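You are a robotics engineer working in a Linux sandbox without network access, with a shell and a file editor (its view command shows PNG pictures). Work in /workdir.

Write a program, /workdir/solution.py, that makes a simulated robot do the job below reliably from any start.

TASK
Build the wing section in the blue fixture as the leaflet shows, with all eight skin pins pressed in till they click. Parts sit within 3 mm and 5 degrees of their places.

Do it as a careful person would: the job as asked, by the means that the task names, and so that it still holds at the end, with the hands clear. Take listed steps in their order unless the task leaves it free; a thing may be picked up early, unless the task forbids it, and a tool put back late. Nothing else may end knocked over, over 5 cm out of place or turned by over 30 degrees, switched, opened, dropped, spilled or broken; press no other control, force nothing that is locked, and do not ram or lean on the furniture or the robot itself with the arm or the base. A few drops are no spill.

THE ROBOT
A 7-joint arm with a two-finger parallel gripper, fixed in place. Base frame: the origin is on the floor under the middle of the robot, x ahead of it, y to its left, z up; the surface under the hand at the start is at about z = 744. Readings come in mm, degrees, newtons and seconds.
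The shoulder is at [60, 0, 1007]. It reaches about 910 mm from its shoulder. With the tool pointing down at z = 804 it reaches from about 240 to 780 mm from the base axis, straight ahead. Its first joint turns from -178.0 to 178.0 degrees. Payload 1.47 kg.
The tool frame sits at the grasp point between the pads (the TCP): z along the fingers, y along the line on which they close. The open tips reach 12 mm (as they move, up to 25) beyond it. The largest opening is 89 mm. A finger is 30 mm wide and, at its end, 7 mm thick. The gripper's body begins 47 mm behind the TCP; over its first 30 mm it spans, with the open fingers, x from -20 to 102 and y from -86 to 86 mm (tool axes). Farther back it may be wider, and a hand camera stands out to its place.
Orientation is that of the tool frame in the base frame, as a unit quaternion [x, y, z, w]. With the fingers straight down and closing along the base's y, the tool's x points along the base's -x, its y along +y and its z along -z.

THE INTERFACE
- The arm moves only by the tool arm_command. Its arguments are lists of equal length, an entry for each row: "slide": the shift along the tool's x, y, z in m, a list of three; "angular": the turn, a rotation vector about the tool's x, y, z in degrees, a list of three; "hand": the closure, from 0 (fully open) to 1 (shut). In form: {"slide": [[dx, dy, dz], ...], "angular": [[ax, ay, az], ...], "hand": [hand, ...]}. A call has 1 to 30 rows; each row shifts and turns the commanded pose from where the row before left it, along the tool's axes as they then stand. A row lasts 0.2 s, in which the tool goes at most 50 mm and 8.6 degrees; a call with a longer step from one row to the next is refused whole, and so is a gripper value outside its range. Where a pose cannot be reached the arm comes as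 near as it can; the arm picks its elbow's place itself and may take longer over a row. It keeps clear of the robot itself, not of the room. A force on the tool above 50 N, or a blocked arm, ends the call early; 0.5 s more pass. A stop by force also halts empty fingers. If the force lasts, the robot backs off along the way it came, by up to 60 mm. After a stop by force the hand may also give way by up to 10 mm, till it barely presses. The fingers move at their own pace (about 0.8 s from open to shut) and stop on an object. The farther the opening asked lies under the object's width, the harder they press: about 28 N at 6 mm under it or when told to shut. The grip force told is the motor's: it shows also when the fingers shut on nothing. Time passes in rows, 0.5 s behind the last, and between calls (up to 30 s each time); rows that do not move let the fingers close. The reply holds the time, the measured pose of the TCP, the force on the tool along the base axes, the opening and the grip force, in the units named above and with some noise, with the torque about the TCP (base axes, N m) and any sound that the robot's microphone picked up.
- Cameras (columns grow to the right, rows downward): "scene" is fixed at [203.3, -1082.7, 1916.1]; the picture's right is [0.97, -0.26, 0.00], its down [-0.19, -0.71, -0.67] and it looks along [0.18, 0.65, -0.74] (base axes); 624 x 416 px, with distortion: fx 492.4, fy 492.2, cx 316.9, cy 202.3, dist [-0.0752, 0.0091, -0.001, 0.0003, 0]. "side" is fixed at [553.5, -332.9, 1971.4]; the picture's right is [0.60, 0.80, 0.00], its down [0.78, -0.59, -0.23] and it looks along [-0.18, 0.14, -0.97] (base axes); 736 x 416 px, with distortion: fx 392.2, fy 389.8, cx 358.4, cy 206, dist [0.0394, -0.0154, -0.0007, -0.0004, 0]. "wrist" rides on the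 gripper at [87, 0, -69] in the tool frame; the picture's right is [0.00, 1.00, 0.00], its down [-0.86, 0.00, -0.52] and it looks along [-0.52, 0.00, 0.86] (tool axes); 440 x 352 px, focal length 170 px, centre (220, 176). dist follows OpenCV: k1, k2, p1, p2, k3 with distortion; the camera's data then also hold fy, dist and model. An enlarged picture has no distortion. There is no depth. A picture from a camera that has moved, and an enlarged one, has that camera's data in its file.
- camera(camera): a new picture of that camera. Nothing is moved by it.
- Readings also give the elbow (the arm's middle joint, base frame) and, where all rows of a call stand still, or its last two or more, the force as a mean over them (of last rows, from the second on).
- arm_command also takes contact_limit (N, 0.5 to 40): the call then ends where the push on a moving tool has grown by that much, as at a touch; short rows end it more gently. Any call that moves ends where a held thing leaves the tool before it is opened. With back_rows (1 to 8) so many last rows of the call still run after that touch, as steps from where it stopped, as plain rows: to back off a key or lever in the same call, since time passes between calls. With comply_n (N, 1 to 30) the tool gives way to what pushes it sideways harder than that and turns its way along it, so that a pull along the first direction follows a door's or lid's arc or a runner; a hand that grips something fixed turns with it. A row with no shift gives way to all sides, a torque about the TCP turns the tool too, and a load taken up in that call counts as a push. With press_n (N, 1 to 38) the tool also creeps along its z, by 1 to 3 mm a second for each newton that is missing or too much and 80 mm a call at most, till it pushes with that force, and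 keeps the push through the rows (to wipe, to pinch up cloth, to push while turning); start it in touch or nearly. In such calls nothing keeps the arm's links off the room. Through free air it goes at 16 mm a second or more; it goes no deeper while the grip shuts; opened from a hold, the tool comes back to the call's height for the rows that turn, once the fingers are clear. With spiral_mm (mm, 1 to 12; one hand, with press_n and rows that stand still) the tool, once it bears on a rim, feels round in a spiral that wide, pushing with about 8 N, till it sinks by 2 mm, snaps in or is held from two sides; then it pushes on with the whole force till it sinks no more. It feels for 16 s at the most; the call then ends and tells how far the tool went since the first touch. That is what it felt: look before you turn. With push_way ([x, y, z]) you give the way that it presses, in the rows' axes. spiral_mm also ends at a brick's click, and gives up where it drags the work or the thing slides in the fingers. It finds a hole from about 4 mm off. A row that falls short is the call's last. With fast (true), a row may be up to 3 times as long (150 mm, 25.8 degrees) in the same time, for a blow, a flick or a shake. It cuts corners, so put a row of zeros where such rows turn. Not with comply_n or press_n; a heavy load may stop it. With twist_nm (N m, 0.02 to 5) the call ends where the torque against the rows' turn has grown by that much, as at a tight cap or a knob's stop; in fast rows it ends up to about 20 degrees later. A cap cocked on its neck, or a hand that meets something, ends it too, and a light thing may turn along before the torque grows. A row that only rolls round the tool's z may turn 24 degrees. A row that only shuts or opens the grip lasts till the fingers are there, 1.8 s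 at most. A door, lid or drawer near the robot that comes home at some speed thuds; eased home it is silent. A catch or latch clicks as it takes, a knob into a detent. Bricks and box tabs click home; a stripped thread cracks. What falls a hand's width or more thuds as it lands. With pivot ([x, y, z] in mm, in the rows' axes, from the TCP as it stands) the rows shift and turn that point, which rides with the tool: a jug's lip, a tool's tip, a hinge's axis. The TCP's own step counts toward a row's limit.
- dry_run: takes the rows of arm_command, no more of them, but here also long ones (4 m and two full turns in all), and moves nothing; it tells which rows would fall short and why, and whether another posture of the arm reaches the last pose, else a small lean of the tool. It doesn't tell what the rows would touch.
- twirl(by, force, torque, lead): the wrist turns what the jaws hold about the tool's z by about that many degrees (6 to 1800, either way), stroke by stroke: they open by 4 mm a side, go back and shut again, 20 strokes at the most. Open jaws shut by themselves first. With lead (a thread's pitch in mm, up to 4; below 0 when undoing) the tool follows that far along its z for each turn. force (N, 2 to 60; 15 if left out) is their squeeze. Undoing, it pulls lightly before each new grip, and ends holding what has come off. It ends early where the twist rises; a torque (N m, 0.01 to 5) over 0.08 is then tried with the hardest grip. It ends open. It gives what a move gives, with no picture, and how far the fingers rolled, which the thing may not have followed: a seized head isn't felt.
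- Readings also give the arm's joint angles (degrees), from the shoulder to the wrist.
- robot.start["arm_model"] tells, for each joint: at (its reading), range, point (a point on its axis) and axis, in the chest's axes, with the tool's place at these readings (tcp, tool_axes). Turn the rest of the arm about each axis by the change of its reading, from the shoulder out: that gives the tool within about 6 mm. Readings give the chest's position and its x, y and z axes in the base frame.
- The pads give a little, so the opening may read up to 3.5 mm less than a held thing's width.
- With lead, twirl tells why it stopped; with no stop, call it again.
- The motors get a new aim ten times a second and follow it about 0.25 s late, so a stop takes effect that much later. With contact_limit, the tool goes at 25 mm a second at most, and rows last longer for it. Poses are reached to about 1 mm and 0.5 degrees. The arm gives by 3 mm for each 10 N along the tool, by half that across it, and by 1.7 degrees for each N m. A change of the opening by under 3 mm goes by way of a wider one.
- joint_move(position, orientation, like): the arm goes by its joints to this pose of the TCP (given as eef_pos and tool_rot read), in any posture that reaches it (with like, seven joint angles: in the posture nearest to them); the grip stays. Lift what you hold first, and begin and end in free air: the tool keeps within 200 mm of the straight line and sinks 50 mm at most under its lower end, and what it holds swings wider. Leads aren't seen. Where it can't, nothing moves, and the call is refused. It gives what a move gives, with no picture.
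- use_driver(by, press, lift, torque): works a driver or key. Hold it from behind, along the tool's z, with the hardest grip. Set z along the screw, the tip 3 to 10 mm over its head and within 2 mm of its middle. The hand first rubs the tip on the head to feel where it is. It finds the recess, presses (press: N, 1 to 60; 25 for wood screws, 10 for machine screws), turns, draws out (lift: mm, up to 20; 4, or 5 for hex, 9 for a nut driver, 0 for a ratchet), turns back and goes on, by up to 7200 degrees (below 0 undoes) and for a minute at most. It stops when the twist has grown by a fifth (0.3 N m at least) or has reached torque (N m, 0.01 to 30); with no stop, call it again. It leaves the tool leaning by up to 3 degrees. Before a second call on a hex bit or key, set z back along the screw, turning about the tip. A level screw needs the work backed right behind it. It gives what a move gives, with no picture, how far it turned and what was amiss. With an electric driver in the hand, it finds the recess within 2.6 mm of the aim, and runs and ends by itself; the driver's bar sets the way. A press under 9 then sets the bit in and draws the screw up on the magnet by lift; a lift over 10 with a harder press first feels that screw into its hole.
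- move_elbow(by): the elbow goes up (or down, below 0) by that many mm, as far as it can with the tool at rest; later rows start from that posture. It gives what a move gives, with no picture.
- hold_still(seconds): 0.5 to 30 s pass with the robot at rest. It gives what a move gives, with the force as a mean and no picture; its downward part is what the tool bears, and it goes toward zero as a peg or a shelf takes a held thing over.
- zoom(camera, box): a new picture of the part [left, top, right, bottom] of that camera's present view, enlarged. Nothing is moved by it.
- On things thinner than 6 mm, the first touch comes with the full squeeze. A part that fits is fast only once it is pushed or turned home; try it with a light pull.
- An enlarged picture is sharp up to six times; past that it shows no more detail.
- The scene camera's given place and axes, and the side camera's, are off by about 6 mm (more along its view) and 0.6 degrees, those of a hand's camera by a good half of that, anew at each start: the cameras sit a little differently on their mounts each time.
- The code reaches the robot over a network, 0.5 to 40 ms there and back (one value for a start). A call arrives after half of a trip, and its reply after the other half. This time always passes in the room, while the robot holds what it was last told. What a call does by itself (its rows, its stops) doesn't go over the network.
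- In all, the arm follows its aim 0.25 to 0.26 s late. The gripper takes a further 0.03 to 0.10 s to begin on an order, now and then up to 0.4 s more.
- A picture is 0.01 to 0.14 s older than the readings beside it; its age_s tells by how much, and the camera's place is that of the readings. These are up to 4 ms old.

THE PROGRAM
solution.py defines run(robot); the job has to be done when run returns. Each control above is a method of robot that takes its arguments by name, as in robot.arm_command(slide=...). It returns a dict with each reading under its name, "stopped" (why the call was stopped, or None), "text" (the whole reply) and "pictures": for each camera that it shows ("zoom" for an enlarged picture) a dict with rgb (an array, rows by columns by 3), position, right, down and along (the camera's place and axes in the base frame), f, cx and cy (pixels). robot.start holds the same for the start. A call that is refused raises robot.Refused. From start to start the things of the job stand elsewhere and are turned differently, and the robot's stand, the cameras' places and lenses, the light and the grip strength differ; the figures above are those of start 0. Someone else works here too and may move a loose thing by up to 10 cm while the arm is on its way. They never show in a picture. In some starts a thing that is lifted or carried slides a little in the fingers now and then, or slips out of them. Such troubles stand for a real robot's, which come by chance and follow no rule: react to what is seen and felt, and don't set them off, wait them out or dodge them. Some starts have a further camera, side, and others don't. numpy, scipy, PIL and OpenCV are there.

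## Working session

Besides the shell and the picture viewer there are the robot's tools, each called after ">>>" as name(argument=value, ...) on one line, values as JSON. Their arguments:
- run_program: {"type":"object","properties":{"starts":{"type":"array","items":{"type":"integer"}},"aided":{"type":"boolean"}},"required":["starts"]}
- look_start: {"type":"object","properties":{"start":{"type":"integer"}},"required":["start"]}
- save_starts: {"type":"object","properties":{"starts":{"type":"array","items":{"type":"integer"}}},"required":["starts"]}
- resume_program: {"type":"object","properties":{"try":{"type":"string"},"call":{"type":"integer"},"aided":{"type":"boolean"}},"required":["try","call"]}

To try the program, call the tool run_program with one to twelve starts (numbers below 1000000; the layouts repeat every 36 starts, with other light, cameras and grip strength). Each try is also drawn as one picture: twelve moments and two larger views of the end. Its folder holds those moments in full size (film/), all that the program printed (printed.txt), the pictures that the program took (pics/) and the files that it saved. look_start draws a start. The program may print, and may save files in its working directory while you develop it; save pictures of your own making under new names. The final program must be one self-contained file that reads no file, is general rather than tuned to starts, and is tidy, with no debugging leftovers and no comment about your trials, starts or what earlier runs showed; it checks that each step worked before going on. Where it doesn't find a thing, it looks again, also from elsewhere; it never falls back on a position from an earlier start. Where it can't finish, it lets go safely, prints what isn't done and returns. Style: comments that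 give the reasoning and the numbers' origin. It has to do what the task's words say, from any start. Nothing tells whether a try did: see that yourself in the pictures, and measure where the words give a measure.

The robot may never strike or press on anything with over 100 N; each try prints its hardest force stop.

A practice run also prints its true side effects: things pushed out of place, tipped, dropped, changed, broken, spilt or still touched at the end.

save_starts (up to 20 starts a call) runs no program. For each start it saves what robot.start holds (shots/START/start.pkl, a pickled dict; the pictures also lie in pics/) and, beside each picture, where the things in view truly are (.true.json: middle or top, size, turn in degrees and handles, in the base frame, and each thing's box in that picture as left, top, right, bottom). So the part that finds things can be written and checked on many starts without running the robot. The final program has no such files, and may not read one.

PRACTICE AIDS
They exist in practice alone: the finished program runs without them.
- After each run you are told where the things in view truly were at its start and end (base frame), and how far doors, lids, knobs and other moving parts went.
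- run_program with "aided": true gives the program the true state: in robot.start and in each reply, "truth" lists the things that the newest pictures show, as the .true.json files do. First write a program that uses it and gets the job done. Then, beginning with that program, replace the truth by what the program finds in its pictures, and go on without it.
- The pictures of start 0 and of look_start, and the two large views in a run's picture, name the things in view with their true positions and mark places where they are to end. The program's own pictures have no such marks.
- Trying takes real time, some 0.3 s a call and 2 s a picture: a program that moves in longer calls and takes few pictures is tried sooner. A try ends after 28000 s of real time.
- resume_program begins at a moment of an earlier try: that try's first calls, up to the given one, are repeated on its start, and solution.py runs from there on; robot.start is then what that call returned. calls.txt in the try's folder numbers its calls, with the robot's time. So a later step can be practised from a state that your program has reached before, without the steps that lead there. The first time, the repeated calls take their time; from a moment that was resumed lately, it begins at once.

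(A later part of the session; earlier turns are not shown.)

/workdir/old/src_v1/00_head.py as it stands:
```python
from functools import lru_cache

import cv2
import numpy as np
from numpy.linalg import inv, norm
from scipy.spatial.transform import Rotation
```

View /workdir/pics/s1.png

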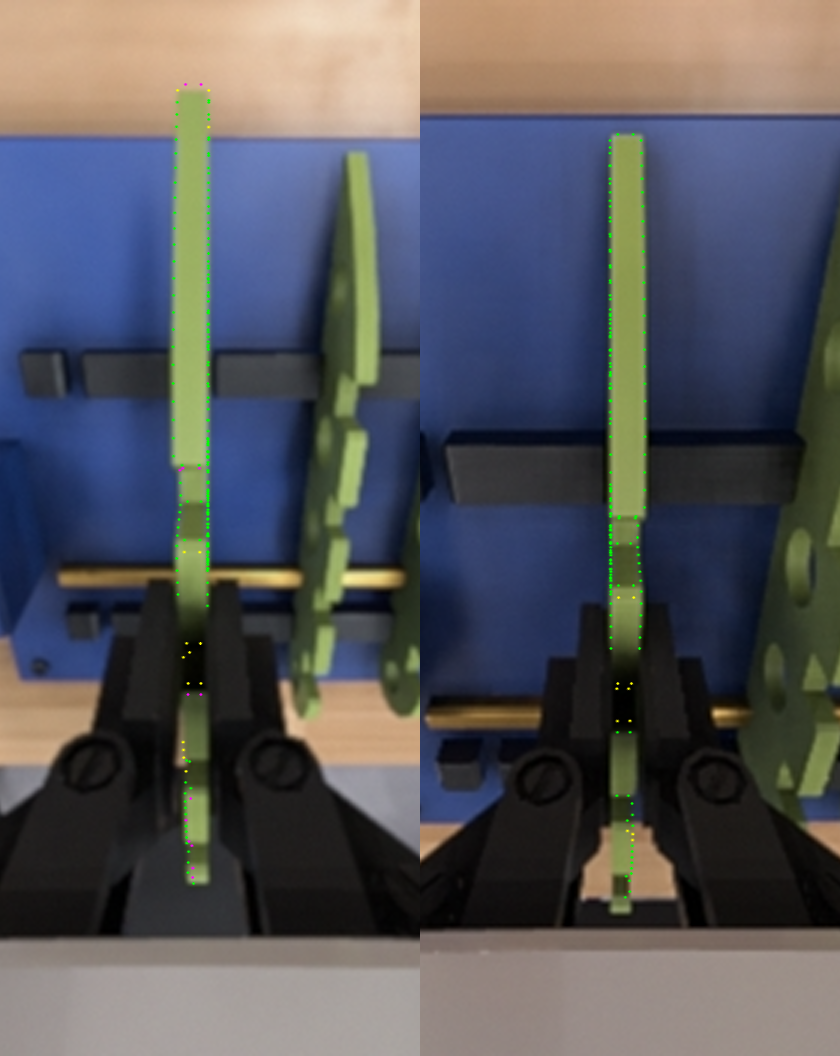

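```bash
cd /workdir; ls; wc -l src/* dev/*; cat dev/build.sh; cat src/00_head.py src/10_geometry.py src/20_models.py
```

```text
dev
old
pics
runs
shots
solution.py
src
start0
    16 src/00_head.py
   134 src/10_geometry.py
   207 src/20_models.py
   345 src/30_vision.py
   120 src/40_arm.py
   281 src/50_scene.py
   571 src/60_job.py
    36 dev/a2.py
    84 dev/aided.py
    31 dev/ba.py
    94 dev/base.py
     6 dev/build.sh
    14 dev/c1.py
     9 dev/c2.py
    13 dev/c3.py
     5 dev/cal.pkl
    11 dev/cal.py
    66 dev/collect.py
    46 dev/devtools.py
     7 dev/f1.py
     5 dev/f2.py
    19 dev/f3.py
    21 dev/f4.py
    17 dev/f5.py
    53 dev/f6.py
    29 dev/f7.py
    28 dev/f8.py
    25 dev/holds.py
     9 dev/l1.py
     7 dev/l2.py
     5 dev/l3.py
    14 dev/l4.py
     3 dev/lg.sh
   107 dev/lib.py
    16 dev/m1.py
     7 dev/m2.py
    12 dev/m3.py
    12 dev/m4.py
    10 dev/sheet.py
    14 dev/slides.py
     7 dev/t1.py
     6 dev/t2.py
    14 dev/t3.py
    18 dev/t4.py
    25 dev/t5.py
     6 dev/t6.py
    13 dev/t7.py
    10 dev/t8.py
    12 dev/t9.py
    34 dev/tools.py
     1 dev/x_mix.py
     1 dev/x_rib.py
  2656 total
#!/bin/bash
cd /workdir
if [ "$1" = final ]; then for f in src/*.py; do cat $f; echo; echo; done | grep -v '#DEV' | python3 -c "
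import sys,re; s=sys.stdin.read(); sys.stdout.write(re.sub(r'\n{4,}','\n\n\n',s).rstrip()+'\n')" > solution.py
else for f in src/*.py dev/devtools.py $1; do cat $f; echo; echo; done > solution.py; fi
python3 -c "import time;t=time.time();import solution;print('ok',round(time.time()-t,1))"; wc -l solution.py
"""Builds the leaflet's wing section in the blue fixture: five ribs, two spars, two stringers, the skin, eight pins.

Everything is located by fitting edge models of the kit to pictures of the hand camera. The camera is calibrated
on the fixture first, so that its errors cancel between the place where a part is taken and its seat. Each part
is measured where it lies and again in the fingers, is lowered by touch, and is inspected before the next one.
A part that was moved or has slipped is searched for and taken as it lies.
"""
from copy import copy
from functools import lru_cache
from itertools import islice, product

import cv2
import numpy as np
from numpy.linalg import inv, norm
from scipy import ndimage
from scipy.spatial.transform import Rotation
# ---------------------------------------------------------------- poses and shapes
# Lengths are in mm and angles in degrees. A pose is a 4 x 4 matrix.


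def pose(p=(0, 0, 0), R=None):
    T = np.eye(4)
    T[:3, 3] = p
    if R is not None:
        T[:3, :3] = R
    return T


def shift(x=0.0, y=0.0, z=0.0):
    return pose((x, y, z))


def turn(axis, angle):
    T, c, s = np.eye(4), np.cos(np.radians(angle)), np.sin(np.radians(angle))
    i, j = {"x": (1, 2), "y": (2, 0), "z": (0, 1)}[axis]
    T[i, i], T[i, j], T[j, i], T[j, j] = c, -s, s, c
    return T


def nudge(d):
    """The pose for a shift d[:3] and a rotation vector d[3:]; also for many at once."""
    T = np.zeros(d.shape[:-1] + (4, 4))
    T[..., :3, :3] = Rotation.from_rotvec(d[..., 3:].reshape(-1, 3), degrees=True).as_matrix().reshape(d.shape[:-1] + (3, 3))
    T[..., :3, 3], T[..., 3, 3] = d[..., :3], 1
    return T


def offset(A, B):
    """Shift and rotation vector that lead from pose A to pose B, in A's axes."""
    D = inv(A) @ B
    return np.r_[D[:3, 3], Rotation.from_matrix(D[:3, :3]).as_rotvec(degrees=True)]


def apply(T, points):
    return np.asarray(points, float) @ T[:3, :3].T + T[:3, 3]


def heading(v):
    return np.degrees(np.arctan2(v[..., 1], v[..., 0]))


def slant(v):
    """The angle between a unit vector and the vertical."""
    return np.degrees(np.arccos(np.clip(v[..., 2], -1, 1)))


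def level(T):
    """The level frame at a pose's origin, with the same heading."""
    return pose(T[:3, 3]) @ turn("z", heading(T[:, 0]))


def unit(v):
    return v / np.maximum(norm(v, axis=-1, keepdims=True), 1e-9)


def frame_along(p, z):
    """Some frame at p with this z axis."""
    x = unit(np.cross(np.eye(3)[np.argmin(abs(z))], z))
    return pose(p, np.c_[x, np.cross(z, x), z])


def circle(u, v, r, n=20):
    a = np.arange(n) * 2 * np.pi / n
    return np.c_[u + r * np.cos(a), v + r * np.sin(a)]


def prism(outline, axis, lo, hi):
    """Faces (corners, normal) and edges (two ends, two normals) of an outline drawn out along an axis."""
    flat = np.array(outline, float)
    ends = [np.insert(flat, axis, h, axis=1) for h in (lo, hi)]
    e = np.eye(3)[axis]
    sides = unit(np.cross(np.roll(ends[0], -1, 0) - ends[0], e))
    sides *= np.sign(np.sum(sides * (ends[0] - ends[0].mean(0)) * norm(np.roll(flat, -1, 0) - flat, axis=1)[:, None]))
    faces, edges = [(ends[0], -e), (ends[1], e)], []
    for i, n in enumerate(sides):
        j = (i + 1) % len(flat)
        faces.append((np.array([ends[0][i], ends[0][j], ends[1][j], ends[1][i]]), n))
        edges += [(ends[0][i], ends[0][j], n, -e), (ends[1][i], ends[1][j], n, e),
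                  (ends[0][i], ends[1][i], n, sides[i - 1])]
    return faces, edges


def box(x0, x1, y0, y1, z0, z1):
    return prism([(x0, y0), (x1, y0), (x1, y1), (x0, y1)], 2, z0, z1)


def mark(outline, axis, level, side=1):
    """A line drawn on a face, such as a hole's rim: edges without faces."""
    ring = np.insert(np.array(outline, float), axis, level, axis=1)
    n = side * np.eye(3)[axis]
    return [], [(a, b, n, n) for a, b in zip(ring, np.roll(ring, -1, 0))]


def placed(pieces, T):
    """The same (colour, prism) pairs, moved to the pose T."""
    R = T[:3, :3]
    return [(colour, ([(apply(T, corners), R @ n) for corners, n in faces],
                      [(apply(T, a), apply(T, b), R @ n1, R @ n2) for a, b, n1, n2 in edges]))
            for colour, (faces, edges) in pieces]


PAINTS = (None, "blue", "green", "gold", "orange", "red", "white", "grey", "black")


class Shape:
    """A body as the camera sees it: its faces, and points along its edges."""

    def __init__(self, pieces, step=4.0):
        """pieces: (colour, prism) pairs; a piece without a colour only hides what lies behind it."""
        faces = [(corners, n, PAINTS.index(colour)) for colour, (faces, _) in pieces for corners, n in faces]
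        self.corners = np.vstack([corners for corners, _, _ in faces])
        self.starts = np.cumsum([0] + [len(corners) for corners, _, _ in faces])
        self.normals, self.paints = np.array([n for _, n, _ in faces]), np.array([colour for _, _, colour in faces])
        rows, colours = [], []
        for colour, (_, edges) in pieces:
            for a, b, n1, n2 in edges if colour else []:
                count = max(1, round(norm(b - a) / step))
                for s in (np.arange(count) + 0.5) / count:
                    rows.append((a + s * (b - a), unit(b - a), n1, n2))
                    colours.append(colour)
        self.points, self.tangents, self.n1, self.n2 = np.array(rows).reshape(-1, 4, 3).transpose(1, 0, 2)
        self.colours = np.array(colours)
        bend = np.sum(self.n1 * self.n2, 1)
        self.distinct = (bend < 0.87) | (bend > 0.9999)  # a bend of over 30 degrees, or a drawn line

    def placed(self, T):
        moved = copy(self)
        moved.corners, moved.points = apply(T, self.corners), apply(T, self.points)
        moved.normals, moved.tangents, moved.n1, moved.n2 = (v @ T[:3, :3].T for v in (self.normals, self.tangents, self.n1, self.n2))
        return moved
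# ---------------------------------------------------------------- the kit
# All sizes were measured in close-up pictures. The fixture's frame lies on top of its plate, midway
# between the dowels: x runs from the ribs' noses (the brass bar's side) to their tails, y along the span.

STATIONS = (-96, -48, 0, 48, 96)  # the combs' slots
HOLES = (-72, -24, 24, 72)  # the pin holes along a spar
PLATE = [("blue", box(-109.6, 131.6, -149.5, 149.5, -12, 0))]
PLATE += [("blue", prism([(s * 123.2, 0), (s * 148, 0), (s * 148, 50), (s * 125.9, 50), (s * 123.2, 47.3)], 0, -31.9, 31.9))
          for s in (-1, 1)]
TEETH = [("grey", prism([(a, 0), (b, 0), (b, 8), (b - 1.3, 11.8), (a + 1.3, 11.8), (a, 8)], 0, x - 7.9, x + 7.9))
         for x in (-60, 60) for a, b in zip((-115,) + tuple(y + 3.7 for y in STATIONS), tuple(y - 3.7 for y in STATIONS) + (115,))]
FIXTURE = Shape(PLATE + TEETH + [(None, box(-39, -29, -116, 116, 0, 7))], step=5)


def notch(x, half, floor):
    """A notch in a rib's top edge, with its lead-in chamfers, from tail to nose."""
    return [(x + half + 1.45, 50), (x + half, 48), (x + half, floor), (x - half, floor), (x - half, 48), (x - half - 1.45, 50)]


RIB_OUTLINE = ([(-102.8, 16), (-99.8, 6.7), (-94.6, 1.9), (-88, 0), (-39.6, 0), (-39.6, 8.7), (-28.4, 8.7), (-28.4, 0),
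                (127.8, 0), (127.8, 5), (117, 17), (103, 29.5), (85.6, 42.2)]
               + notch(60, 7.5, 32) + notch(20, 6.4, 38) + notch(-20, 6.4, 38) + notch(-60, 7.5, 32)
               + [(-81.7, 45.8), (-94, 36.9), (-100.8, 25.8)])
RIB_HOLES = ((-84, 20.7, 8.4), (0, 21, 10.3), (39, 21, 10.3), (90, 17, 8.4))
RIB_BODY = [("green", prism(RIB_OUTLINE, 1, -2.95, 2.95))]
RIB_BODY += [("green", mark(circle(*hole, n=12), 1, 2.95 * s, s)) for hole in RIB_HOLES for s in (-1, 1)]

SPAR_OUTLINE = [(-122, 36), (-122, 0)] + [(x + dx, z) for x in STATIONS for dx, z in ((-3.5, 0), (-3.5, 18), (3.5, 18), (3.5, 0))]
SPAR_OUTLINE += [(122, 0), (122, 36)]
SPAR_BODY = [("grey", prism(SPAR_OUTLINE, 1, -7.05, 7.05))] + [("grey", mark(circle(x, 0, 2.5, 8), 2, 36)) for x in HOLES]

STRINGER_BODY = [("gold", box(-122, 122, -6, 6, -6, 6))]

SKIN_OUTLINE = [(s * x, s * y) for s in (-1, 1) for x, y in ((122, -69), (122, -18), (148, -12), (148, 12), (122, 18), (122, 69))]
SKIN_BODY = [("white", prism(SKIN_OUTLINE, 2, 0, 3)), ("red", prism(circle(0, 0, 10.9), 2, 3, 27))]
SKIN_BODY += [("white", mark(circle(x, y, 2.6, 8), 2, 3)) for x in HOLES for y in (-60, 60)]
SKIN_BODY += [("white", mark(circle(x, 0, 3.5, 10), 2, 3)) for x in (-136, 136)]

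# A pin's origin is its shoulder, which ends up on the skin.
PIN_BODY = [("orange", prism(circle(0, 0, 5.95), 2, 0, 26)), (None, prism(circle(0, 0, 3, 8), 2, 26, 33.5)),
            ("grey", prism(circle(0, 0, 4.15, 12), 2, 33.5, 36.5)), ("grey", prism(circle(0, 0, 2.3, 12), 2, -10, 0)),
            (None, prism(circle(0, 0, 1, 4), 2, -14, -10))]

# The rib rack and the pin bar have their origins on the bench; SLOTS and SOCKETS are what stands in them.
SLOTS = [shift(0, y, 8) for y in (-68, -34, 0, 34, 68)]
RACK_BODY = [("white", box(-79.6, 99.8, -83.9, 83.9, 0, 8))]
RACK_BODY += [("white", box(x - 7.9, x + 7.9, max(y - 13.5, -84), min(y + 13.5, 84), 8, 21.5))
              for x in (-60, 80) for y in (-85, -51, -17, 17, 51, 85)]
SOCKETS = [shift(36 * (i - 3.5), 0, 20.3) for i in range(8)]
BAR_BODY = [("white", box(-146, 146, -14, 14, 0, 20.3))]
RACK, BAR = Shape(RACK_BODY), Shape(BAR_BODY)
BENCH = Shape([(None, box(-1500, 1500, -1500, 1500, -10, 0))])
DOWELS = Shape([(None, prism(circle(0, y, 3, 8), 2, 50, 64)) for y in (-136, 136)])
# The leaflet's board, 420 x 300, leans back by 30 degrees from its front edge (the origin).
STAND = Shape([("white", prism([(0, 0), (0, 5), (148, 266), (175, 266), (175, 0)], 1, -210, 210))], step=10)


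def tip_depth(gap):
    """How far the finger tips reach beyond the TCP: they swing on 55 mm links, from 25 to 12 when wide open."""
    return np.sqrt(55 ** 2 - (gap / 2 - 8.85) ** 2) - 30


@lru_cache(maxsize=None)
def hand_shape(gap):
    """The gripper in the tool's frame: finger plates, the narrower links behind them, the body and the wrist."""
    g, tip, wide = gap / 2, tip_depth(gap), 53 + 0.37 * gap
    pieces = [box(-30, 30, -wide, wide, -90, -47), box(-38, 38, -wide, wide, -160, -90), box(-50, 50, -50, 50, -300, -160)]
    link = [(g, tip - 7), (g + 13.5, tip - 7), (g + 14, tip - 35), (g + 18, tip - 48), (wide, -47), (g, -47)]
    for s in (-1, 1):
        pieces += [box(-15.5, 15.5, s * g, s * (g + 7.5), tip - 40, tip), prism([(s * y, z) for y, z in link], 0, -10, 10)]
    return Shape([("black", piece) for piece in pieces], step=3)


CAMERA_HOUSING = Shape([("black", box(70, 102, -25, 25, -100, -58))], step=6)


def hand_points(T, gap):
    """Points all over the hand at the pose T, to test its room with."""
    return apply(T, np.vstack([hand_shape(round(gap)).points, CAMERA_HOUSING.points]))


def fingers_down(width=0):
    """The tool's pose with the tips at the origin, when the fingers are that far apart."""
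    return turn("x", 180) @ shift(z=-tip_depth(width))


class Grip:
    """A way to hold a part: the tool's pose T in the part's frame, and the width between the pads."""

    def __init__(self, T, width, cost, sink=0, drag=False):
        self.T, self.width, self.cost = T, width, cost
        self.start, self.span = T, width  # the pose that the open hand comes to, and what lies between its fingers
        self.sink = sink  # it goes this much deeper if nothing stops it
        self.drag = drag  # too weak or too far off balance to lift the part


def top_grips(x, floor, yaw, width, cost, tilts=(0, 10, -10, 20, -20, 30, -30), drag=False):
    """Grips from above: the pads are at x along the part and reach down to the height `floor`.

    The camera is on the part's +x side before the turn by yaw. Tilted grips reach farther.
    """
    return [Grip(shift(x, 0, floor + 15.5 * abs(np.sin(np.radians(tilt)))) @ turn("z", yaw) @ turn("y", tilt) @ fingers_down(width),
                 width, cost, drag=drag) for tilt in tilts]


def rolled_grips(x, top, width, cost, most, tilts):
    """Grips that come down at an angle to a part's sides and turn it about its bottom edge as they shut.

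    They stand up a part that leans, or that lies flat with room under its top edge; the pads slide readily,
    as their friction cone is only about 20 degrees wide. The open tips must pass the top edge by `overlap`.
    """
    grips = []
    for roll, overlap in ((12, 22), (12, 14), (22, 14), (30, 12), (30, 7), (40, 12), (40, 7)):
        if roll > most:
            break
        span = width * np.cos(np.radians(roll)) + 2 * top * np.sin(np.radians(roll))
        floor = top * np.cos(np.radians(roll)) - overlap - (25 - tip_depth(span + 7))
        for yaw, side in ((0, 1), (0, -1), (180, 1), (180, -1)):
            for grip in top_grips(x, floor, yaw, width, cost + roll / 6 + 12 / overlap + (yaw > 0) * np.sign(x) / 2, tilts):
                grip.start, grip.span = turn("x", side * roll) @ grip.T, span
                grips.append(grip)
    return grips


def corner_grip(T, tilt, width, cost):
    """A grip for a part that has fallen over with T's x axis down; the pads' corners reach down to T's origin.

    The fingers lean by `tilt` from the part's own vertical, so they can both take it and stand it up.
    """
    return Grip(T @ turn("y", -tilt) @ shift(-15.5) @ turn("z", 180) @ fingers_down(width), width, cost, sink=2)


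def side_grips(x, half, width, cost):
    """Grips across the height of a part that lies on its side, the tips 1 mm short of the bench."""
    return [Grip(shift(x, 0, width / 2) @ turn("x", 90 * s) @ shift(z=1 - half) @ turn("z", yaw) @ fingers_down(width), width, cost)
            for s in (1, -1) for yaw in (0, 180)]


class Kind:
    """What the program knows about one sort of part."""

    def __init__(self, name, body, colour, grips, handles, seats, turns, lead, top, early=0.0, rolls=(0,), axis=0, step=3.0):
        self.name, self.shape, self.colour = name, Shape(body, step), colour
        self.grips = grips  # to put it in with
        self.handles = handles  # only to move it about on the bench
        self.seats = seats  # in the fixture's frame
        self.turns = [turn("z", a) for a in turns]  # turns about the vertical that leave it the same
        self.rolls, self.axis = rolls, axis  # the same about its long axis (0: x, 2: z)
        self.lead = lead  # from first meeting its guides to its seat
        self.top = top  # where it can be pressed on
        self.early = early  # it stands by itself this far above its seat and can be pushed home from there
        self.middle = self.shape.points[self.shape.colours == colour].mean(0)
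        self.ridge = np.array([(x, 0, top) for x in (range(-100, 101, 2) if axis == 0 else [0])])


def rib_kind():
    """Held 25 mm behind its middle, a rib shows its tail to the camera. Lying flat, it can be held by the middle tooth."""
    grips = [grip for x, floor, cost in ((25, 24, 0), (5, 24, 1), (45, 24, 1), (-15, 24, 1.5), (-40, 24, 2), (25, 39, 3),
                                         (-15, 39, 4), (70, 14, 4), (-78, 14, 5), (100, 8, 7))
             for yaw in (0, 180) for grip in top_grips(x, floor, yaw, 6, cost + yaw / 180)]
    grips += [grip for x, top, cost in ((25, 50, 0), (0, 50, 0.5), (-25, 50, 1), (-85, 42, 4), (100, 36, 6))
              for grip in rolled_grips(x, top, 6, cost + 1, 22, (0, 15, -15))]
    grips += [corner_grip(shift(0, s * depth, 39.5 + (5 + depth) * np.tan(np.radians(tilt))) @ turn("z", 90 * s), tilt, 27.2, cost)
              for s in (1, -1) for depth, tilt, cost in ((2, 30, 2), (2, 40, 2.5), (0, 50, 4.5))]
    handles = [grip for x in (10, 0, 25, -15, 40, -30, 54, -44, 68, -58) for grip in side_grips(x, 3, 50, ((x - 10) / 25) ** 2)]
    return Kind("rib", RIB_BODY, "green", grips, handles, [shift(0, y, 0) for y in STATIONS], (0,), lead=12, top=50)


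def spar_kind():
    """At 24 mm from the middle the fingers go down between two ribs and the camera sees the spar's end.

    From about 70 mm off the middle its weight begins to turn it between the pads.
    """
    grips = [grip for x in range(-78, 79, 6) for floor in (10, 19) for s in (1, -1)
             for grip in top_grips(x, floor, 90 - 90 * s, 14, (x / 40) ** 2 + (s * x < 20) + (floor - 10) / 10)]
    grips += [grip for x in (-72, -48, -24, 0, 24, 48, 72) for grip in rolled_grips(x, 36, 14, (x / 40) ** 2, 40, (0, 15, -15, 30, -30))]
    handles = [grip for x in (0, 24, -24, 48, -48) for grip in side_grips(x, 7, 36, (x / 24) ** 2)]
    handles += [grip for x in (-112, -96, -48, 0, 48, 96, 112) for floor in (10, 29) for yaw in (0, 180)
                for grip in top_grips(x, floor, yaw, 14, abs(x) / 50 + floor / 15, (0, 25, -25), drag=True)]
    return Kind("spar", SPAR_BODY, "grey", grips, handles, [shift(x, 0, 14) @ turn("z", 90) for x in (60, -60)], (0, 180),
                lead=36, top=36, early=20)


def stringer_kind():
    grips = [grip for x in (-78, -66, -48, -24, 0, 24, 48, 66, 78) for s in (1, -1)
             for grip in top_grips(x, -3.5, 90 - 90 * s, 12, (x / 50) ** 2 + 2 * (s * x < 20))]
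    handles = [grip for x in (-124, -112, -96, -48, 0, 48, 96, 112, 124) for floor in (-3.5, 3) for yaw in (0, 180)
               for grip in top_grips(x, floor, yaw, 12, abs(x) / 50 + 3 * (floor > 0), (0, 25, -25), drag=True)]
    return Kind("stringer", STRINGER_BODY, "gold", grips, handles, [shift(x, 0, 44) @ turn("z", 90) for x in (20, -20)], (0, 180),
                lead=12, top=6, rolls=(0, 90, 180, 270))


def skin_kind():
    grips = [grip for yaw in range(0, 360, 30) for grip in top_grips(0, 7, yaw, 22, 0.5 * (yaw % 180 > 0))]
    return Kind("skin", SKIN_BODY, "white", grips, [], [shift(0, 0, 50) @ turn("z", 90)], (0, 180), lead=14, top=3, step=4)


def pin_kind():
    grips = [grip for yaw in range(0, 360, 45) for grip in top_grips(0, 5, yaw, 12, 0)]
    grips += [corner_grip(shift(5, 0, z), tilt, 12, 2) for tilt, z in ((30, 17), (40, 20))]
    lying = [shift(5, 0, z) @ turn("y", -90) @ turn("z", yaw) for z, yaw in ((13, 0), (13, 180), (11, 90), (11, -90))]
    handles = [Grip(T @ fingers_down(width), width, cost) for T, width, cost in zip(lying, (12, 12, 50, 50), (0, 0, 4, 4))]
    return Kind("pin", PIN_BODY, "orange", grips, handles, [shift(x, y, 53) for y in HOLES[::-1] for x in (60, -60)], range(0, 360, 45),
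                lead=14, top=36.5, early=4, rolls=range(0, 360, 2), axis=2, step=1.5)


STEPS = RIB, SPAR, STRINGER, SKIN, PIN = rib_kind(), spar_kind(), stringer_kind(), skin_kind(), pin_kind()  # the leaflet's order
```

```bash
cd /workdir; cat src/30_vision.py src/40_arm.py
```

```text
# ---------------------------------------------------------------- pictures

WOOD = np.array([0.20, -0.26])  # the bench top's ln(R/G) and ln(B/G) under neutral light


def ramp(x, lo, hi):
    return np.clip((x - lo) / (hi - lo), 0, 1)


def sample(image, uv):
    """The image at picture coordinates (pixel middles lie at whole numbers plus a half)."""
    at = (uv - 0.5).astype(np.float32)
    return cv2.remap(image, at[..., 0], at[..., 1], cv2.INTER_LINEAR, borderMode=cv2.BORDER_REPLICATE)


class Camera:
    """A camera at the pose T (x right, y down, z along the view)."""

    def __init__(self, T, f, centre, w, h, dist=None):
        self.T, self.f, self.centre, self.w, self.h, self.dist = T, f, np.array(centre), w, h, dist
        self.xs, self.ys = (np.arange(w) + 0.5 - centre[0]) / f, (np.arange(h)[:, None] + 0.5 - centre[1]) / f

    def pixels(self, Q):
        """Picture coordinates of points in the camera's frame."""
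        xy = Q[..., :2] / np.maximum(Q[..., 2:], 1e-3)
        if self.dist is not None:
            r2 = np.minimum(np.sum(xy ** 2, -1, keepdims=True), 1.5)
            xy = xy * (1 + self.dist[0] * r2 + self.dist[1] * r2 ** 2)
        return self.centre + self.f * xy

    def project(self, points):
        return self.pixels(apply(inv(self.T), points))

    def inside(self, uv, rim=0):
        return np.all((uv > rim) & (uv < np.array([self.w, self.h]) - rim), axis=-1)

    def on_level(self, uv, z):
        """Where the sight lines through these pixels meet the height z."""
        xy = (np.asarray(uv, float) - self.centre) / self.f
        rays = np.concatenate([xy, np.ones_like(xy[..., :1])], -1) @ self.T[:3, :3].T
        return self.T[:3, 3] + rays * (z - self.T[2, 3]) / rays[..., 2:]

    def render(self, bodies):
        """For each pixel, 1 / depth of the nearest face of these (shape, pose), and that face's paint (or -1)."""
        near = np.zeros((self.h, self.w), np.float32)
        paint = np.full((self.h, self.w), -1, np.int8)
        size = (self.w, self.h)
        for shape, T in bodies:
            C, first = inv(self.T) @ T, shape.starts[:-1]
            corners, normals = apply(C, shape.corners), shape.normals @ C[:3, :3].T
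            pixels, offsets = self.pixels(corners) - 0.5, np.sum(corners[first] * normals, 1)
            lo = np.clip(np.floor(np.minimum.reduceat(pixels, first)), 0, size).astype(int)
            hi = np.clip(np.ceil(np.maximum.reduceat(pixels, first)) + 1, 0, size).astype(int)
            nearest, farthest = np.minimum.reduceat(corners[:, 2], first), np.maximum.reduceat(corners[:, 2], first)
            for i in np.flatnonzero((offsets < -1e-3) & (farthest > 10) & np.all(hi > lo, 1)):
                (u0, v0), (u1, v1), uv = lo[i], hi[i], pixels[first[i]:shape.starts[i + 1]]
                if nearest[i] < 10:  # cut off what lies behind the lens
                    Q, cut = corners[first[i]:shape.starts[i + 1]], []
                    for p, q in zip(Q, np.roll(Q, -1, 0)):
                        cut += [p] if p[2] >= 10 else []
                        cut += [p + (q - p) * (10 - p[2]) / (q[2] - p[2])] if (p[2] >= 10) != (q[2] >= 10) else []
                    uv = self.pixels(np.array(cut)) - 0.5
                cover = np.zeros((v1 - v0, u1 - u0), np.uint8)
                cv2.fillPoly(cover, [((uv - lo[i]) * 16).astype(np.int32)], 1, shift=4)
                n = normals[i] / offsets[i]
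                value = np.minimum(n[0] * self.xs[u0:u1] + (n[1] * self.ys[v0:v1] + n[2]), 1 / max(nearest[i], 10)) * cover
                wins = value > near[v0:v1, u0:u1]
                near[v0:v1, u0:u1][wins] = value[wins]
                paint[v0:v1, u0:u1][wins] = shape.paints[i]
        return near, paint


class View(Camera):
    """One picture with its camera."""

    def __init__(self, picture, cast=None):
        self.rgb = picture["rgb"].astype(np.float32)
        self.smooth = cv2.GaussianBlur(self.rgb, (0, 0), 0.6)
        axes = np.array([picture["right"], picture["down"], picture["along"]], float).T
        super().__init__(pose(picture["position"], Rotation.from_matrix(axes).as_matrix()), picture["f"],
                         (picture["cx"], picture["cy"]), self.rgb.shape[1], self.rgb.shape[0], picture.get("dist"))
        # Ratios of the channels do not change with shade or exposure; the 4 calms the grain in the dark.
        logs = np.log(self.smooth + 4)
        self.chroma = logs[..., [0, 2]] - logs[..., [1]]
        self.cast = self.wood_cast() if cast is None else cast
        self.hand = []  # (shape, pose) of the fingers and what they hold: they hide the scene
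        self.maps = {}
        self.last_hidden = None, None

    def wood_cast(self):
        """The camera's colour cast, from the bench top that fills much of every picture."""
        wood = (norm(self.chroma - WOOD, axis=2) < 0.15) & (self.smooth[..., 1] > 90)
        return np.median(self.chroma[wood], 0) - WOOD if wood.sum() > 2000 else np.zeros(2)

    def colour(self, name):
        """For each pixel, from 0 to 1, how much it looks like that material."""
        if name not in self.maps:
            a, b = np.moveaxis(self.chroma - self.cast, 2, 0)
            light = self.smooth.max(2)
            rules = {
                "blue": lambda: ramp(b - a, 0.15, 0.35) * ramp(b, 0.08, 0.2),
                "green": lambda: ramp(-a, -0.02, 0.06) * ramp(-b, 0.1, 0.25),
                "gold": lambda: ramp(-b - 0.8 * a, 0.2, 0.36) * ramp(a, -0.04, 0.04),
                "orange": lambda: ramp(a + 0.4 * b, 0.15, 0.26) * ramp(-b, 0.1, 0.22),
                "red": lambda: ramp(a, 0.35, 0.6) * ramp(b, -0.28, -0.16),
                "white": lambda: ramp(np.hypot(a, b), 0.22, 0.12) * ramp(light, 40, 70),
                "grey": lambda: ramp(b - a, -0.36, -0.24) * ramp(b - a, 0.35, 0.2) * ramp(a, -0.14, -0.08),
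                "wood": lambda: ramp(np.hypot(a - WOOD[0], b - WOOD[1]), 0.2, 0.1),
            }
            self.maps[name] = (rules[name]() * ramp(light, 20, 35)).astype(np.float32)
        return self.maps[name]

    def hidden(self, others):
        """1 / depth of these bodies and the hand, grown by a pixel."""
        bodies = list(others) + self.hand
        key = self.T.tobytes(), [T.tobytes() for _, T in bodies]
        if key != self.last_hidden[0]:
            self.last_hidden = key, cv2.dilate(self.render(bodies)[0], np.ones((3, 3)))
        return self.last_hidden[1]

    def cover(self, shape, T, others):
        """Of the pixels where the shape should show: how many have its colour, and how many there are."""
        near, paint = self.render([(shape, T)])
        shows = cv2.erode((near > self.hidden(others)).astype(np.uint8), np.ones((2, 2))) > 0
        counts = np.zeros(2)
        for number in set(shape.paints) - {0}:
            own = shows & (paint == number)
            counts += (self.colour(PAINTS[number])[own] > 0.3).sum(), own.sum()
        return counts

    def evidence(self, colour, others):
        """Like colour(), but a neutral 0.5 where one of these bodies would look the same."""
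        alike = [0] + [PAINTS.index(name) for name in (("white", "grey") if colour in ("white", "grey") else (colour,))]
        explained = cv2.dilate(np.isin(self.render(others)[1], alike).astype(np.uint8), np.ones((5, 5))) > 0
        return np.where(explained, np.minimum(self.colour(colour), 0.5), self.colour(colour)).astype(np.float32)

    def edges(self, shape, T, hidden, reach):
        """Match the shape's visible edges to the picture, searching `reach` pixels to each side.

        Gives the points' numbers, their normals in the picture, the places found and a weight.
        A wide search trusts only outlines where the part's colour ends; a narrow one takes the
        steepest step of any kind, which lies on the edge without the bias of a colour threshold.
        """
        C = inv(self.T) @ T
        Q = apply(C, shape.points)
        front1, front2 = (np.sum(Q * (n @ C[:3, :3].T), 1) < 0 for n in (shape.n1, shape.n2))
        outline = front1 != front2
        fine = reach <= 2.5
        uv = self.pixels(Q)
        wanted = outline | (front1 & front2 & shape.distinct & fine)
        near = np.maximum(cv2.erode(self.render([(shape, T)])[0], np.ones((3, 3))), hidden)
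        k = np.flatnonzero(wanted & (Q[:, 2] > 15) & self.inside(uv, 3))
        k = k[near[uv[k, 1].astype(int), uv[k, 0].astype(int)] * (Q[k, 2] - 3) < 1]
        along = self.pixels(Q[k] + shape.tangents[k] @ C[:3, :3].T) - uv[k]
        keep = norm(along, axis=1) > 0.25 * self.f / Q[k, 2]  # an edge seen end-on has no direction
        k, along = k[keep], unit(along[keep])
        if not len(k):
            return k, along, along, np.zeros(0)
        normal = along[:, ::-1] * (1, -1)
        outward = self.pixels(Q[k] + (shape.n1[k] + shape.n2[k]) @ C[:3, :3].T) - uv[k]
        normal *= np.where(np.sum(normal * outward, 1) < 0, -1, 1)[:, None]
        s = np.arange(-reach - 2, reach + 2.01, 0.5)
        lines = uv[k, None] + s[:, None] * normal[:, None]
        if fine:
            profile = sample(self.smooth, lines)
            step = norm(profile[:, 5:-3] - profile[:, 3:-5], axis=2) / 25
        else:
            profile = np.zeros(lines.shape[:2], np.float32)
            for name in set(shape.colours[k]):
                own = shape.colours[k] == name
                profile[own] = sample(self.colour(name), lines[own])
            step = np.maximum(profile[:, :-8] + profile[:, 2:-6] - profile[:, 6:-2] - profile[:, 8:], 0)
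        s = s[4:-4]
        best = np.argmax((step * (1 - 0.5 * (s / reach) ** 2))[:, 1:-1], 1) + 1
        lo, top, hi = (step[np.arange(len(k)), best + i] for i in (-1, 0, 1))
        found = s[best] + 0.5 * np.clip((lo - hi) / np.minimum(2 * (lo - 2 * top + hi), -1e-6), -1, 1)
        weight = ramp(top, 0.25, 1.2) * (abs(best - len(s) // 2) < len(s) // 2 - 1)
        return k, normal, uv[k] + found[:, None] * normal, weight


def fit(shape, T, views, free, others=(), search=(10, 5, 2.5, 2.5), eye=None):
    """Move a shape's pose T till its edges lie on those in the views.

    free: how far it may plausibly be off, as a shift and a turn about its own axes (0: known).
    With eye (the same for the camera on its mount) the views' poses are corrected as well.
    Gives the pose, how well the pictures bear it out (0 to 1, by edges and colour), and the camera's correction.
    """
    prior = 1 / np.maximum(np.r_[free, np.zeros(6) if eye is None else eye], 1e-4) ** 2
    hidden = [v.hidden(others) for v in views]
    moved, E, share = np.zeros(12), np.eye(4), 0.0
    for reach in search:
        matches = [v.edges(shape, T, h, reach) for v, h in zip(views, hidden)]
        weight = np.concatenate([m[3] for m in matches])
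        if weight.sum() < 4:
            return T, 0.0, E
        for scale in (reach, reach / 2, reach / 4, reach / 6):
            rows, errors = [], []
            for v, (k, normal, found, _) in zip(views, matches):
                C = inv(v.T) @ T
                Q = apply(C, shape.points[k])
                g = v.f / Q[:, 2:] * np.c_[normal, -np.sum(normal * Q[:, :2], 1) / Q[:, 2]]
                h = g @ C[:3, :3]
                rows.append(np.c_[h, np.radians(np.cross(shape.points[k], h)), -g, -np.radians(np.cross(Q, g))])
                errors.append(np.sum(normal * (found - v.pixels(Q)), 1))
            J, e = np.vstack(rows), np.concatenate(errors)
            w = weight / (1 + (e / scale) ** 2) ** 2 / max(scale, 0.8) ** 2  # outliers lose their say
            d = np.linalg.solve(J.T @ (w[:, None] * J) + np.diag(prior), J.T @ (w * e) - prior * moved)
            moved += d
            T, E = T @ nudge(d[:6]), E @ nudge(d[6:])
            for v in views if eye is not None else []:
                v.T = v.T @ nudge(d[6:])
        share = np.mean((abs(e) < 0.8) & (weight > 0.2))
    coloured, showing = sum(v.cover(shape, T, others) for v in views)
    return T, (share + coloured / max(showing, 30)) / 2, E


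def scan(shape, colour, guesses, spread, views, others, keep=1):
    """A random search round some guesses, for where a fit would start too far off. Gives the best poses.

    It looks for outlines with the part's colour on the inside and another outside, in ever smaller steps.
    spread: how far a guess may be off, as a shift and a turn about its own axes.
    """
    k = np.flatnonzero(shape.colours == colour)
    k = np.random.default_rng(0).permutation(k)[:160]
    points, n1, n2 = shape.points[k], shape.n1[k], shape.n2[k]
    maps = [(v, v.evidence(colour, others), v.hidden(others)) for v in views]

    def contrast(poses, width):
        total = 0
        for view, evidence, hidden in maps:
            C = inv(view.T) @ poses
            R = C[:, :3, :3].transpose(0, 2, 1)
            Q, N1, N2 = points @ R + C[:, None, :3, 3], n1 @ R, n2 @ R
            inner, outer = view.pixels(Q - 1.5 * (N1 + N2)), view.pixels(Q + width * (N1 + N2))
            shows = view.inside(inner) & (Q[..., 2] > 15) & (sample(hidden, inner) * (Q[..., 2] - 2) < 1)
            outline = (np.sum(Q * N1, -1) < 0) != (np.sum(Q * N2, -1) < 0)
            a, b = sample(evidence, inner), sample(evidence, outer)
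            total = total + np.sum(shows * outline * (a - 0.5 + 0.5 * a * (1 - 2 * b)), 1)
        return total

    rng, best = np.random.default_rng(0), np.array(guesses)
    for scale in (1, 0.7, 0.5, 0.35, 0.25, 0.17, 0.12, 0.08, 0.05, 0.03):
        d = rng.uniform(-1, 1, (len(best), max(40, 400 // len(best)), 6)) * spread * scale
        d *= rng.random(d.shape) < 0.6  # steps in only some of the freedoms succeed more often
        d[:, 0] = 0
        poses = best[:, None] @ nudge(d)
        scores = contrast(poses.reshape(-1, 4, 4), 1.5 + 3 * scale).reshape(len(best), -1)
        order = np.argsort(-scores.max(1))[:max(keep, int(0.8 * len(best)))]
        best = poses[order, scores[order].argmax(1)]
    return best[:keep]


def unexplained(views, colour, others, grid, heights):
    """The blobs of points in space that have this colour from all sides and belong to none of the other bodies."""
    v, u = np.mgrid[:grid.h, :grid.w] + 0.5
    points = np.array([grid.on_level(np.stack([u, v], -1), z) for z in heights], np.float32).reshape(-1, grid.w, 3)
    yes, no = np.zeros((2,) + points.shape[:2], np.int8)
    for view in views:
        Q = apply(inv(view.T), points)
        uv = view.pixels(Q)
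        shows = view.inside(uv) & (Q[..., 2] > 15) & (sample(view.hidden(others), uv) * Q[..., 2] < 1)
        evidence = sample(cv2.dilate(view.evidence(colour, others), np.ones((2, 2))), uv)
        yes += shows & (evidence > 0.6)
        no += shows & (evidence < 0.3)
    solid = (yes >= 2) & (yes >= 4 * no)
    shape = len(heights), grid.h, grid.w
    labels = ndimage.label(ndimage.maximum_filter(solid.reshape(shape), 3))[0].reshape(solid.shape)[solid]
    weight = np.bincount(labels, (yes[solid] - no[solid] - 1.0) ** 2)
    return [points[solid][labels == i].astype(float) for i in np.argsort(-weight)[:3] if weight[i] > 12]


def level_map(views, colour, grid, z, known=()):
    """How much each cell of a level plane looks like that colour, as a mean over the views that see it.

    A thing at that height shows at the same cells in all views, others are smeared out. Closer views count more.
    """
    v, u = np.mgrid[:grid.h, :grid.w] + 0.5
    points = grid.on_level(np.stack([u, v], -1), z)
    total, seen = np.zeros((2, grid.h, grid.w), np.float32)
    for view in views:
        Q = apply(inv(view.T), points)
        uv = view.pixels(Q)
        near = view.hidden(known)
        in_view = view.inside(uv) & (Q[..., 2] > 0) & (sample(near, uv) * Q[..., 2] < 1)
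        weight = in_view * view.f ** 2 / np.sum(Q ** 2, -1)
        total += weight * sample(view.colour(colour) * (near == 0), uv)
        seen += weight
    return total / np.maximum(seen, 1e-6)


def best_places(field, grid, z, outline, count):
    """The poses at which this outline, turned about the vertical, best covers the field and little around it."""
    cell = grid.T[2, 3] / grid.f
    r = int(norm(outline, axis=1).max() / cell) + 7
    x, y, w, h = cv2.boundingRect((field > 0.1).astype(np.uint8))
    field = field[y:y + h + 1, x:x + w + 1]
    best, best_yaw = np.full(field.shape, -1, np.float32), np.zeros(field.shape)
    for yaw in np.arange(0, 180, min(15, 180 / r)):
        inner = np.zeros((2 * r + 1, 2 * r + 1), np.uint8)
        xy = outline @ turn("z", yaw)[:2, :2].T @ grid.T[:2, :2] / cell + r
        cv2.fillPoly(inner, [np.round(xy * 16).astype(np.int32)], 1, shift=4)
        around = cv2.dilate(inner, cv2.getStructuringElement(cv2.MORPH_ELLIPSE, (9, 9))) - inner
        kernel = (inner / inner.sum() - around / around.sum()).astype(np.float32)
        score = cv2.filter2D(field, -1, kernel, borderType=cv2.BORDER_CONSTANT)
        best_yaw[score > best] = yaw
        best = np.maximum(best, score)
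    places = []
    while len(places) < count and best.max() > 0.04:
        v, u = np.unravel_index(np.argmax(best), best.shape)
        T = pose(grid.on_level([x + u + 0.5, y + v + 0.5], z)) @ turn("z", best_yaw[v, u])
        places.append(T)
        uv = grid.project(apply(T, np.c_[outline, np.zeros(len(outline))])) - (x, y)
        cv2.fillPoly(best, [uv.astype(np.int32)], -1)
        cv2.polylines(best, [uv.astype(np.int32)], True, -1, 5)
    return places


def from_above(T, x0, x1, y0, y1, cell):
    """A camera so far overhead that its pixels are a square grid on this part of the level frame T."""
    far = 1e6
    w, h = int((x1 - x0) / cell), int((y1 - y0) / cell)
    return Camera(T @ shift((x0 + x1) / 2, (y0 + y1) / 2, far) @ turn("x", 180), far / cell, (w / 2, h / 2), w, h)


def rectangle(x, y):
    return np.array([(-x, -y), (x, -y), (x, y), (-x, y)], float)


class Relief:
    """The heights of some bodies along the z axis of a frame: all that a hand can meet that comes down that way."""

    def __init__(self, bodies, frame, reach):
        self.grid = from_above(np.eye(4), -reach, reach, -reach, reach, 1)
        self.to_frame, far = inv(frame), self.grid.T[2, 3]
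        near = self.grid.render([(shape, self.to_frame @ T) for shape, T in bodies])[0].astype(float)
        self.grown = {0: (far - 1 / np.maximum(near, 0.5 / far)).astype(np.float32)}

    def room(self, points, margin):
        """How far these points could still sink with `margin` to spare sideways (below 0: they are too low)."""
        if margin not in self.grown:
            disc = cv2.getStructuringElement(cv2.MORPH_ELLIPSE, (2 * margin + 1,) * 2)
            self.grown[margin] = cv2.dilate(self.grown[0], disc)
        points = apply(self.to_frame, points)
        uv = np.clip(self.grid.centre + points[:, :2] * (1, -1), 0, self.grid.w - 1).astype(int)
        return np.min(points[:, 2] - self.grown[margin][uv[:, 1], uv[:, 0]])
# ---------------------------------------------------------------- the arm

FULL_GAP = 88.7  # what the open fingers read


class Setback(Exception):
    """A step went wrong in a way that a fresh look and another try may put right."""


class Arm:
    """The robot's controls in terms of poses.

    The commanded pose (aim) is tracked apart from the measured one: the joints stop up to 0.7 mm to
    either side of it, and feeding that back would only add the errors up.
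    """

    def __init__(self, robot):
        self.robot = robot
        start, model = robot.start, robot.start["arm_model"]
        chest = pose(start["chest position"], np.array(start["chest axes"], float).T)
        self.zero, self.limits = np.array(model["at"]), np.array(model["range"])
        self.pivots, self.axes = apply(chest, model["point"]), unit(np.array(model["axis"]) @ chest[:3, :3].T)
        self.home = chest @ pose(model["tcp"], Rotation.from_matrix(np.array(model["tool_axes"]).T).as_matrix())
        self.stretch = norm(self.pivots[3] - self.pivots[1]) + norm(self.pivots[5] - self.pivots[3])  # shoulder to wrist
        wrist = apply(inv(self.home), self.pivots[5])
        self.wrist_back, self.wrist_aside = -wrist[2], norm(wrist[:2])
        self.snapped = False  # set when the microphone picks up a pin's snap
        self.note(start)
        self.aim, self.closure = self.T, float(np.clip(1 - self.gap / FULL_GAP, 0, 1))

    def note(self, reply):
        self.T = pose(reply["eef_pos"], Rotation.from_quat(reply["tool_rot"]).as_matrix())
        self.force, self.gap = np.array(reply["contact_force"]), reply["finger_gap"]
        self.joints, self.stopped, self.text = np.array(reply["joint angles"]), reply["stopped"], reply["text"]
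        self.snapped |= any(line.startswith("heard") and ("snap" in line or "click" in line) for line in self.text.split("\n"))
        devnote(self, reply)  #DEV

    def forward(self, joints):
        """The tool's pose at these joint angles, with each joint's axis and a point on it."""
        turns = Rotation.from_rotvec(self.axes * (joints - self.zero)[:, None], degrees=True).as_matrix()
        T, axes, pivots = np.eye(4), [], []
        for R, axis, pivot in zip(turns, self.axes, self.pivots):
            axes.append(T[:3, :3] @ axis)
            pivots.append(apply(T, pivot))
            T = T @ pose(pivot - R @ pivot, R)
        return T @ self.home, np.array(axes), np.array(pivots)

    def outward(self, p):
        """The level direction from the first joint to this point."""
        return unit((p - self.pivots[0]) * (1, 1, 0))

    def posture(self, T):
        """Joint angles for a pose with the elbow straight up (third joint at 0), or None if out of reach."""
        azimuth = heading(self.outward(T[:3, 3]))
        q = np.array([azimuth, 0, 0, 80, 0, 80, azimuth - heading(T[:3, 1]) - 90])
        free = [0, 1, 3, 4, 5, 6]
        for _ in range(30):
            at, axes, pivots = self.forward(q)
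            error = np.r_[T[:3, 3] - at[:3, 3], 200 * Rotation.from_matrix(T[:3, :3] @ at[:3, :3].T).as_rotvec()]
            if abs(error).max() < 0.5:
                q[6] = (q[6] + 180) % 360 - 180
                return q if self.limits[6, 0] + 6 < q[6] < self.limits[6, 1] - 6 else None
            J = np.c_[np.cross(axes, at[:3, 3] - pivots), 200 * axes].T[:, free]
            step = np.degrees(np.linalg.solve(J.T @ J + 100 * np.eye(6), J.T @ error))
            q[free] += step * min(1, 20 / abs(step).max())
            q[:6] = np.clip(q[:6], self.limits[:6, 0] + 3, self.limits[:6, 1] - 3)
        return None

    def stretches_to(self, T):
        """Within the arm's length with 12 mm to spare (the model is good to 6), and not folded up against the robot."""
        wrist = apply(T, (0, 0, -self.wrist_back)) - self.pivots[1]
        distance = np.hypot(wrist @ T[:3, 2], norm(wrist @ T[:3, :2]) - self.wrist_aside)
        return wrist @ self.outward(T[:3, 3]) > 170 and distance < self.stretch - 12

    def reaches(self, T):
        return self.stretches_to(T) and self.posture(T) is not None

    def swing(self, T, q):
        """Go by the joints; this also brings the elbow back up and makes the aim exact again."""
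        try:
            self.note(self.robot.joint_move(position=T[:3, 3].tolist(), orientation=Rotation.from_matrix(T[:3, :3]).as_quat().tolist(),
                                            like=q.tolist()))
        except self.robot.Refused:
            devlog('REFUSED', T[:3, 3])  #DEV
            self.move(T, contact_limit=15)  # the straight way, by touch
            return
        self.aim = self.T if self.stopped else T

    def move(self, T, step=25.0, **options):
        """Go in a straight line, `step` mm or 5 degrees a row. Tells whether it got there."""
        start, d = self.aim, offset(self.aim, T)
        n = max(1, int(np.ceil(max(norm(d[:3]) / step, norm(d[3:]) / 5))))
        slide = [(nudge(d * i / n)[:3, :3].T @ d[:3] / n / 1000).tolist() for i in range(n)]
        for i in range(0, n, 30):
            rows = slide[i:i + 30]
            self.note(self.robot.arm_command(slide=rows, angular=[(d[3:] / n).tolist()] * len(rows),
                                             hand=[self.closure] * len(rows), **options))
            if self.stopped:
                break
        if not self.stopped:
            self.aim = T
        elif "row's line" in self.text:  # a touch that was asked for leaves the aim on the line
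            line = T[:3, 3] - start[:3, 3]
            self.aim = start @ nudge(d * np.clip((self.T[:3, 3] - start[:3, 3]) @ line / max(line @ line, 1e-9), 0, 1))
        else:
            self.aim = self.T
        return not self.stopped

    def rise(self, dz, **options):
        return self.move(shift(z=dz) @ self.aim, **options)

    def fingers(self, gap, rows=1):
        """Set the opening, in so many steps; 0 grips with full force."""
        before, self.closure = self.closure, float(np.clip(1 - gap / FULL_GAP, 0, 1))
        if before != self.closure:
            steps = np.linspace(before, self.closure, max(rows, 1) + 1)[1:].tolist()
            self.note(self.robot.arm_command(slide=[[0, 0, 0]] * len(steps), angular=[[0, 0, 0]] * len(steps), hand=steps))

    def wait(self, seconds):
        self.note(self.robot.hold_still(seconds=seconds))
```

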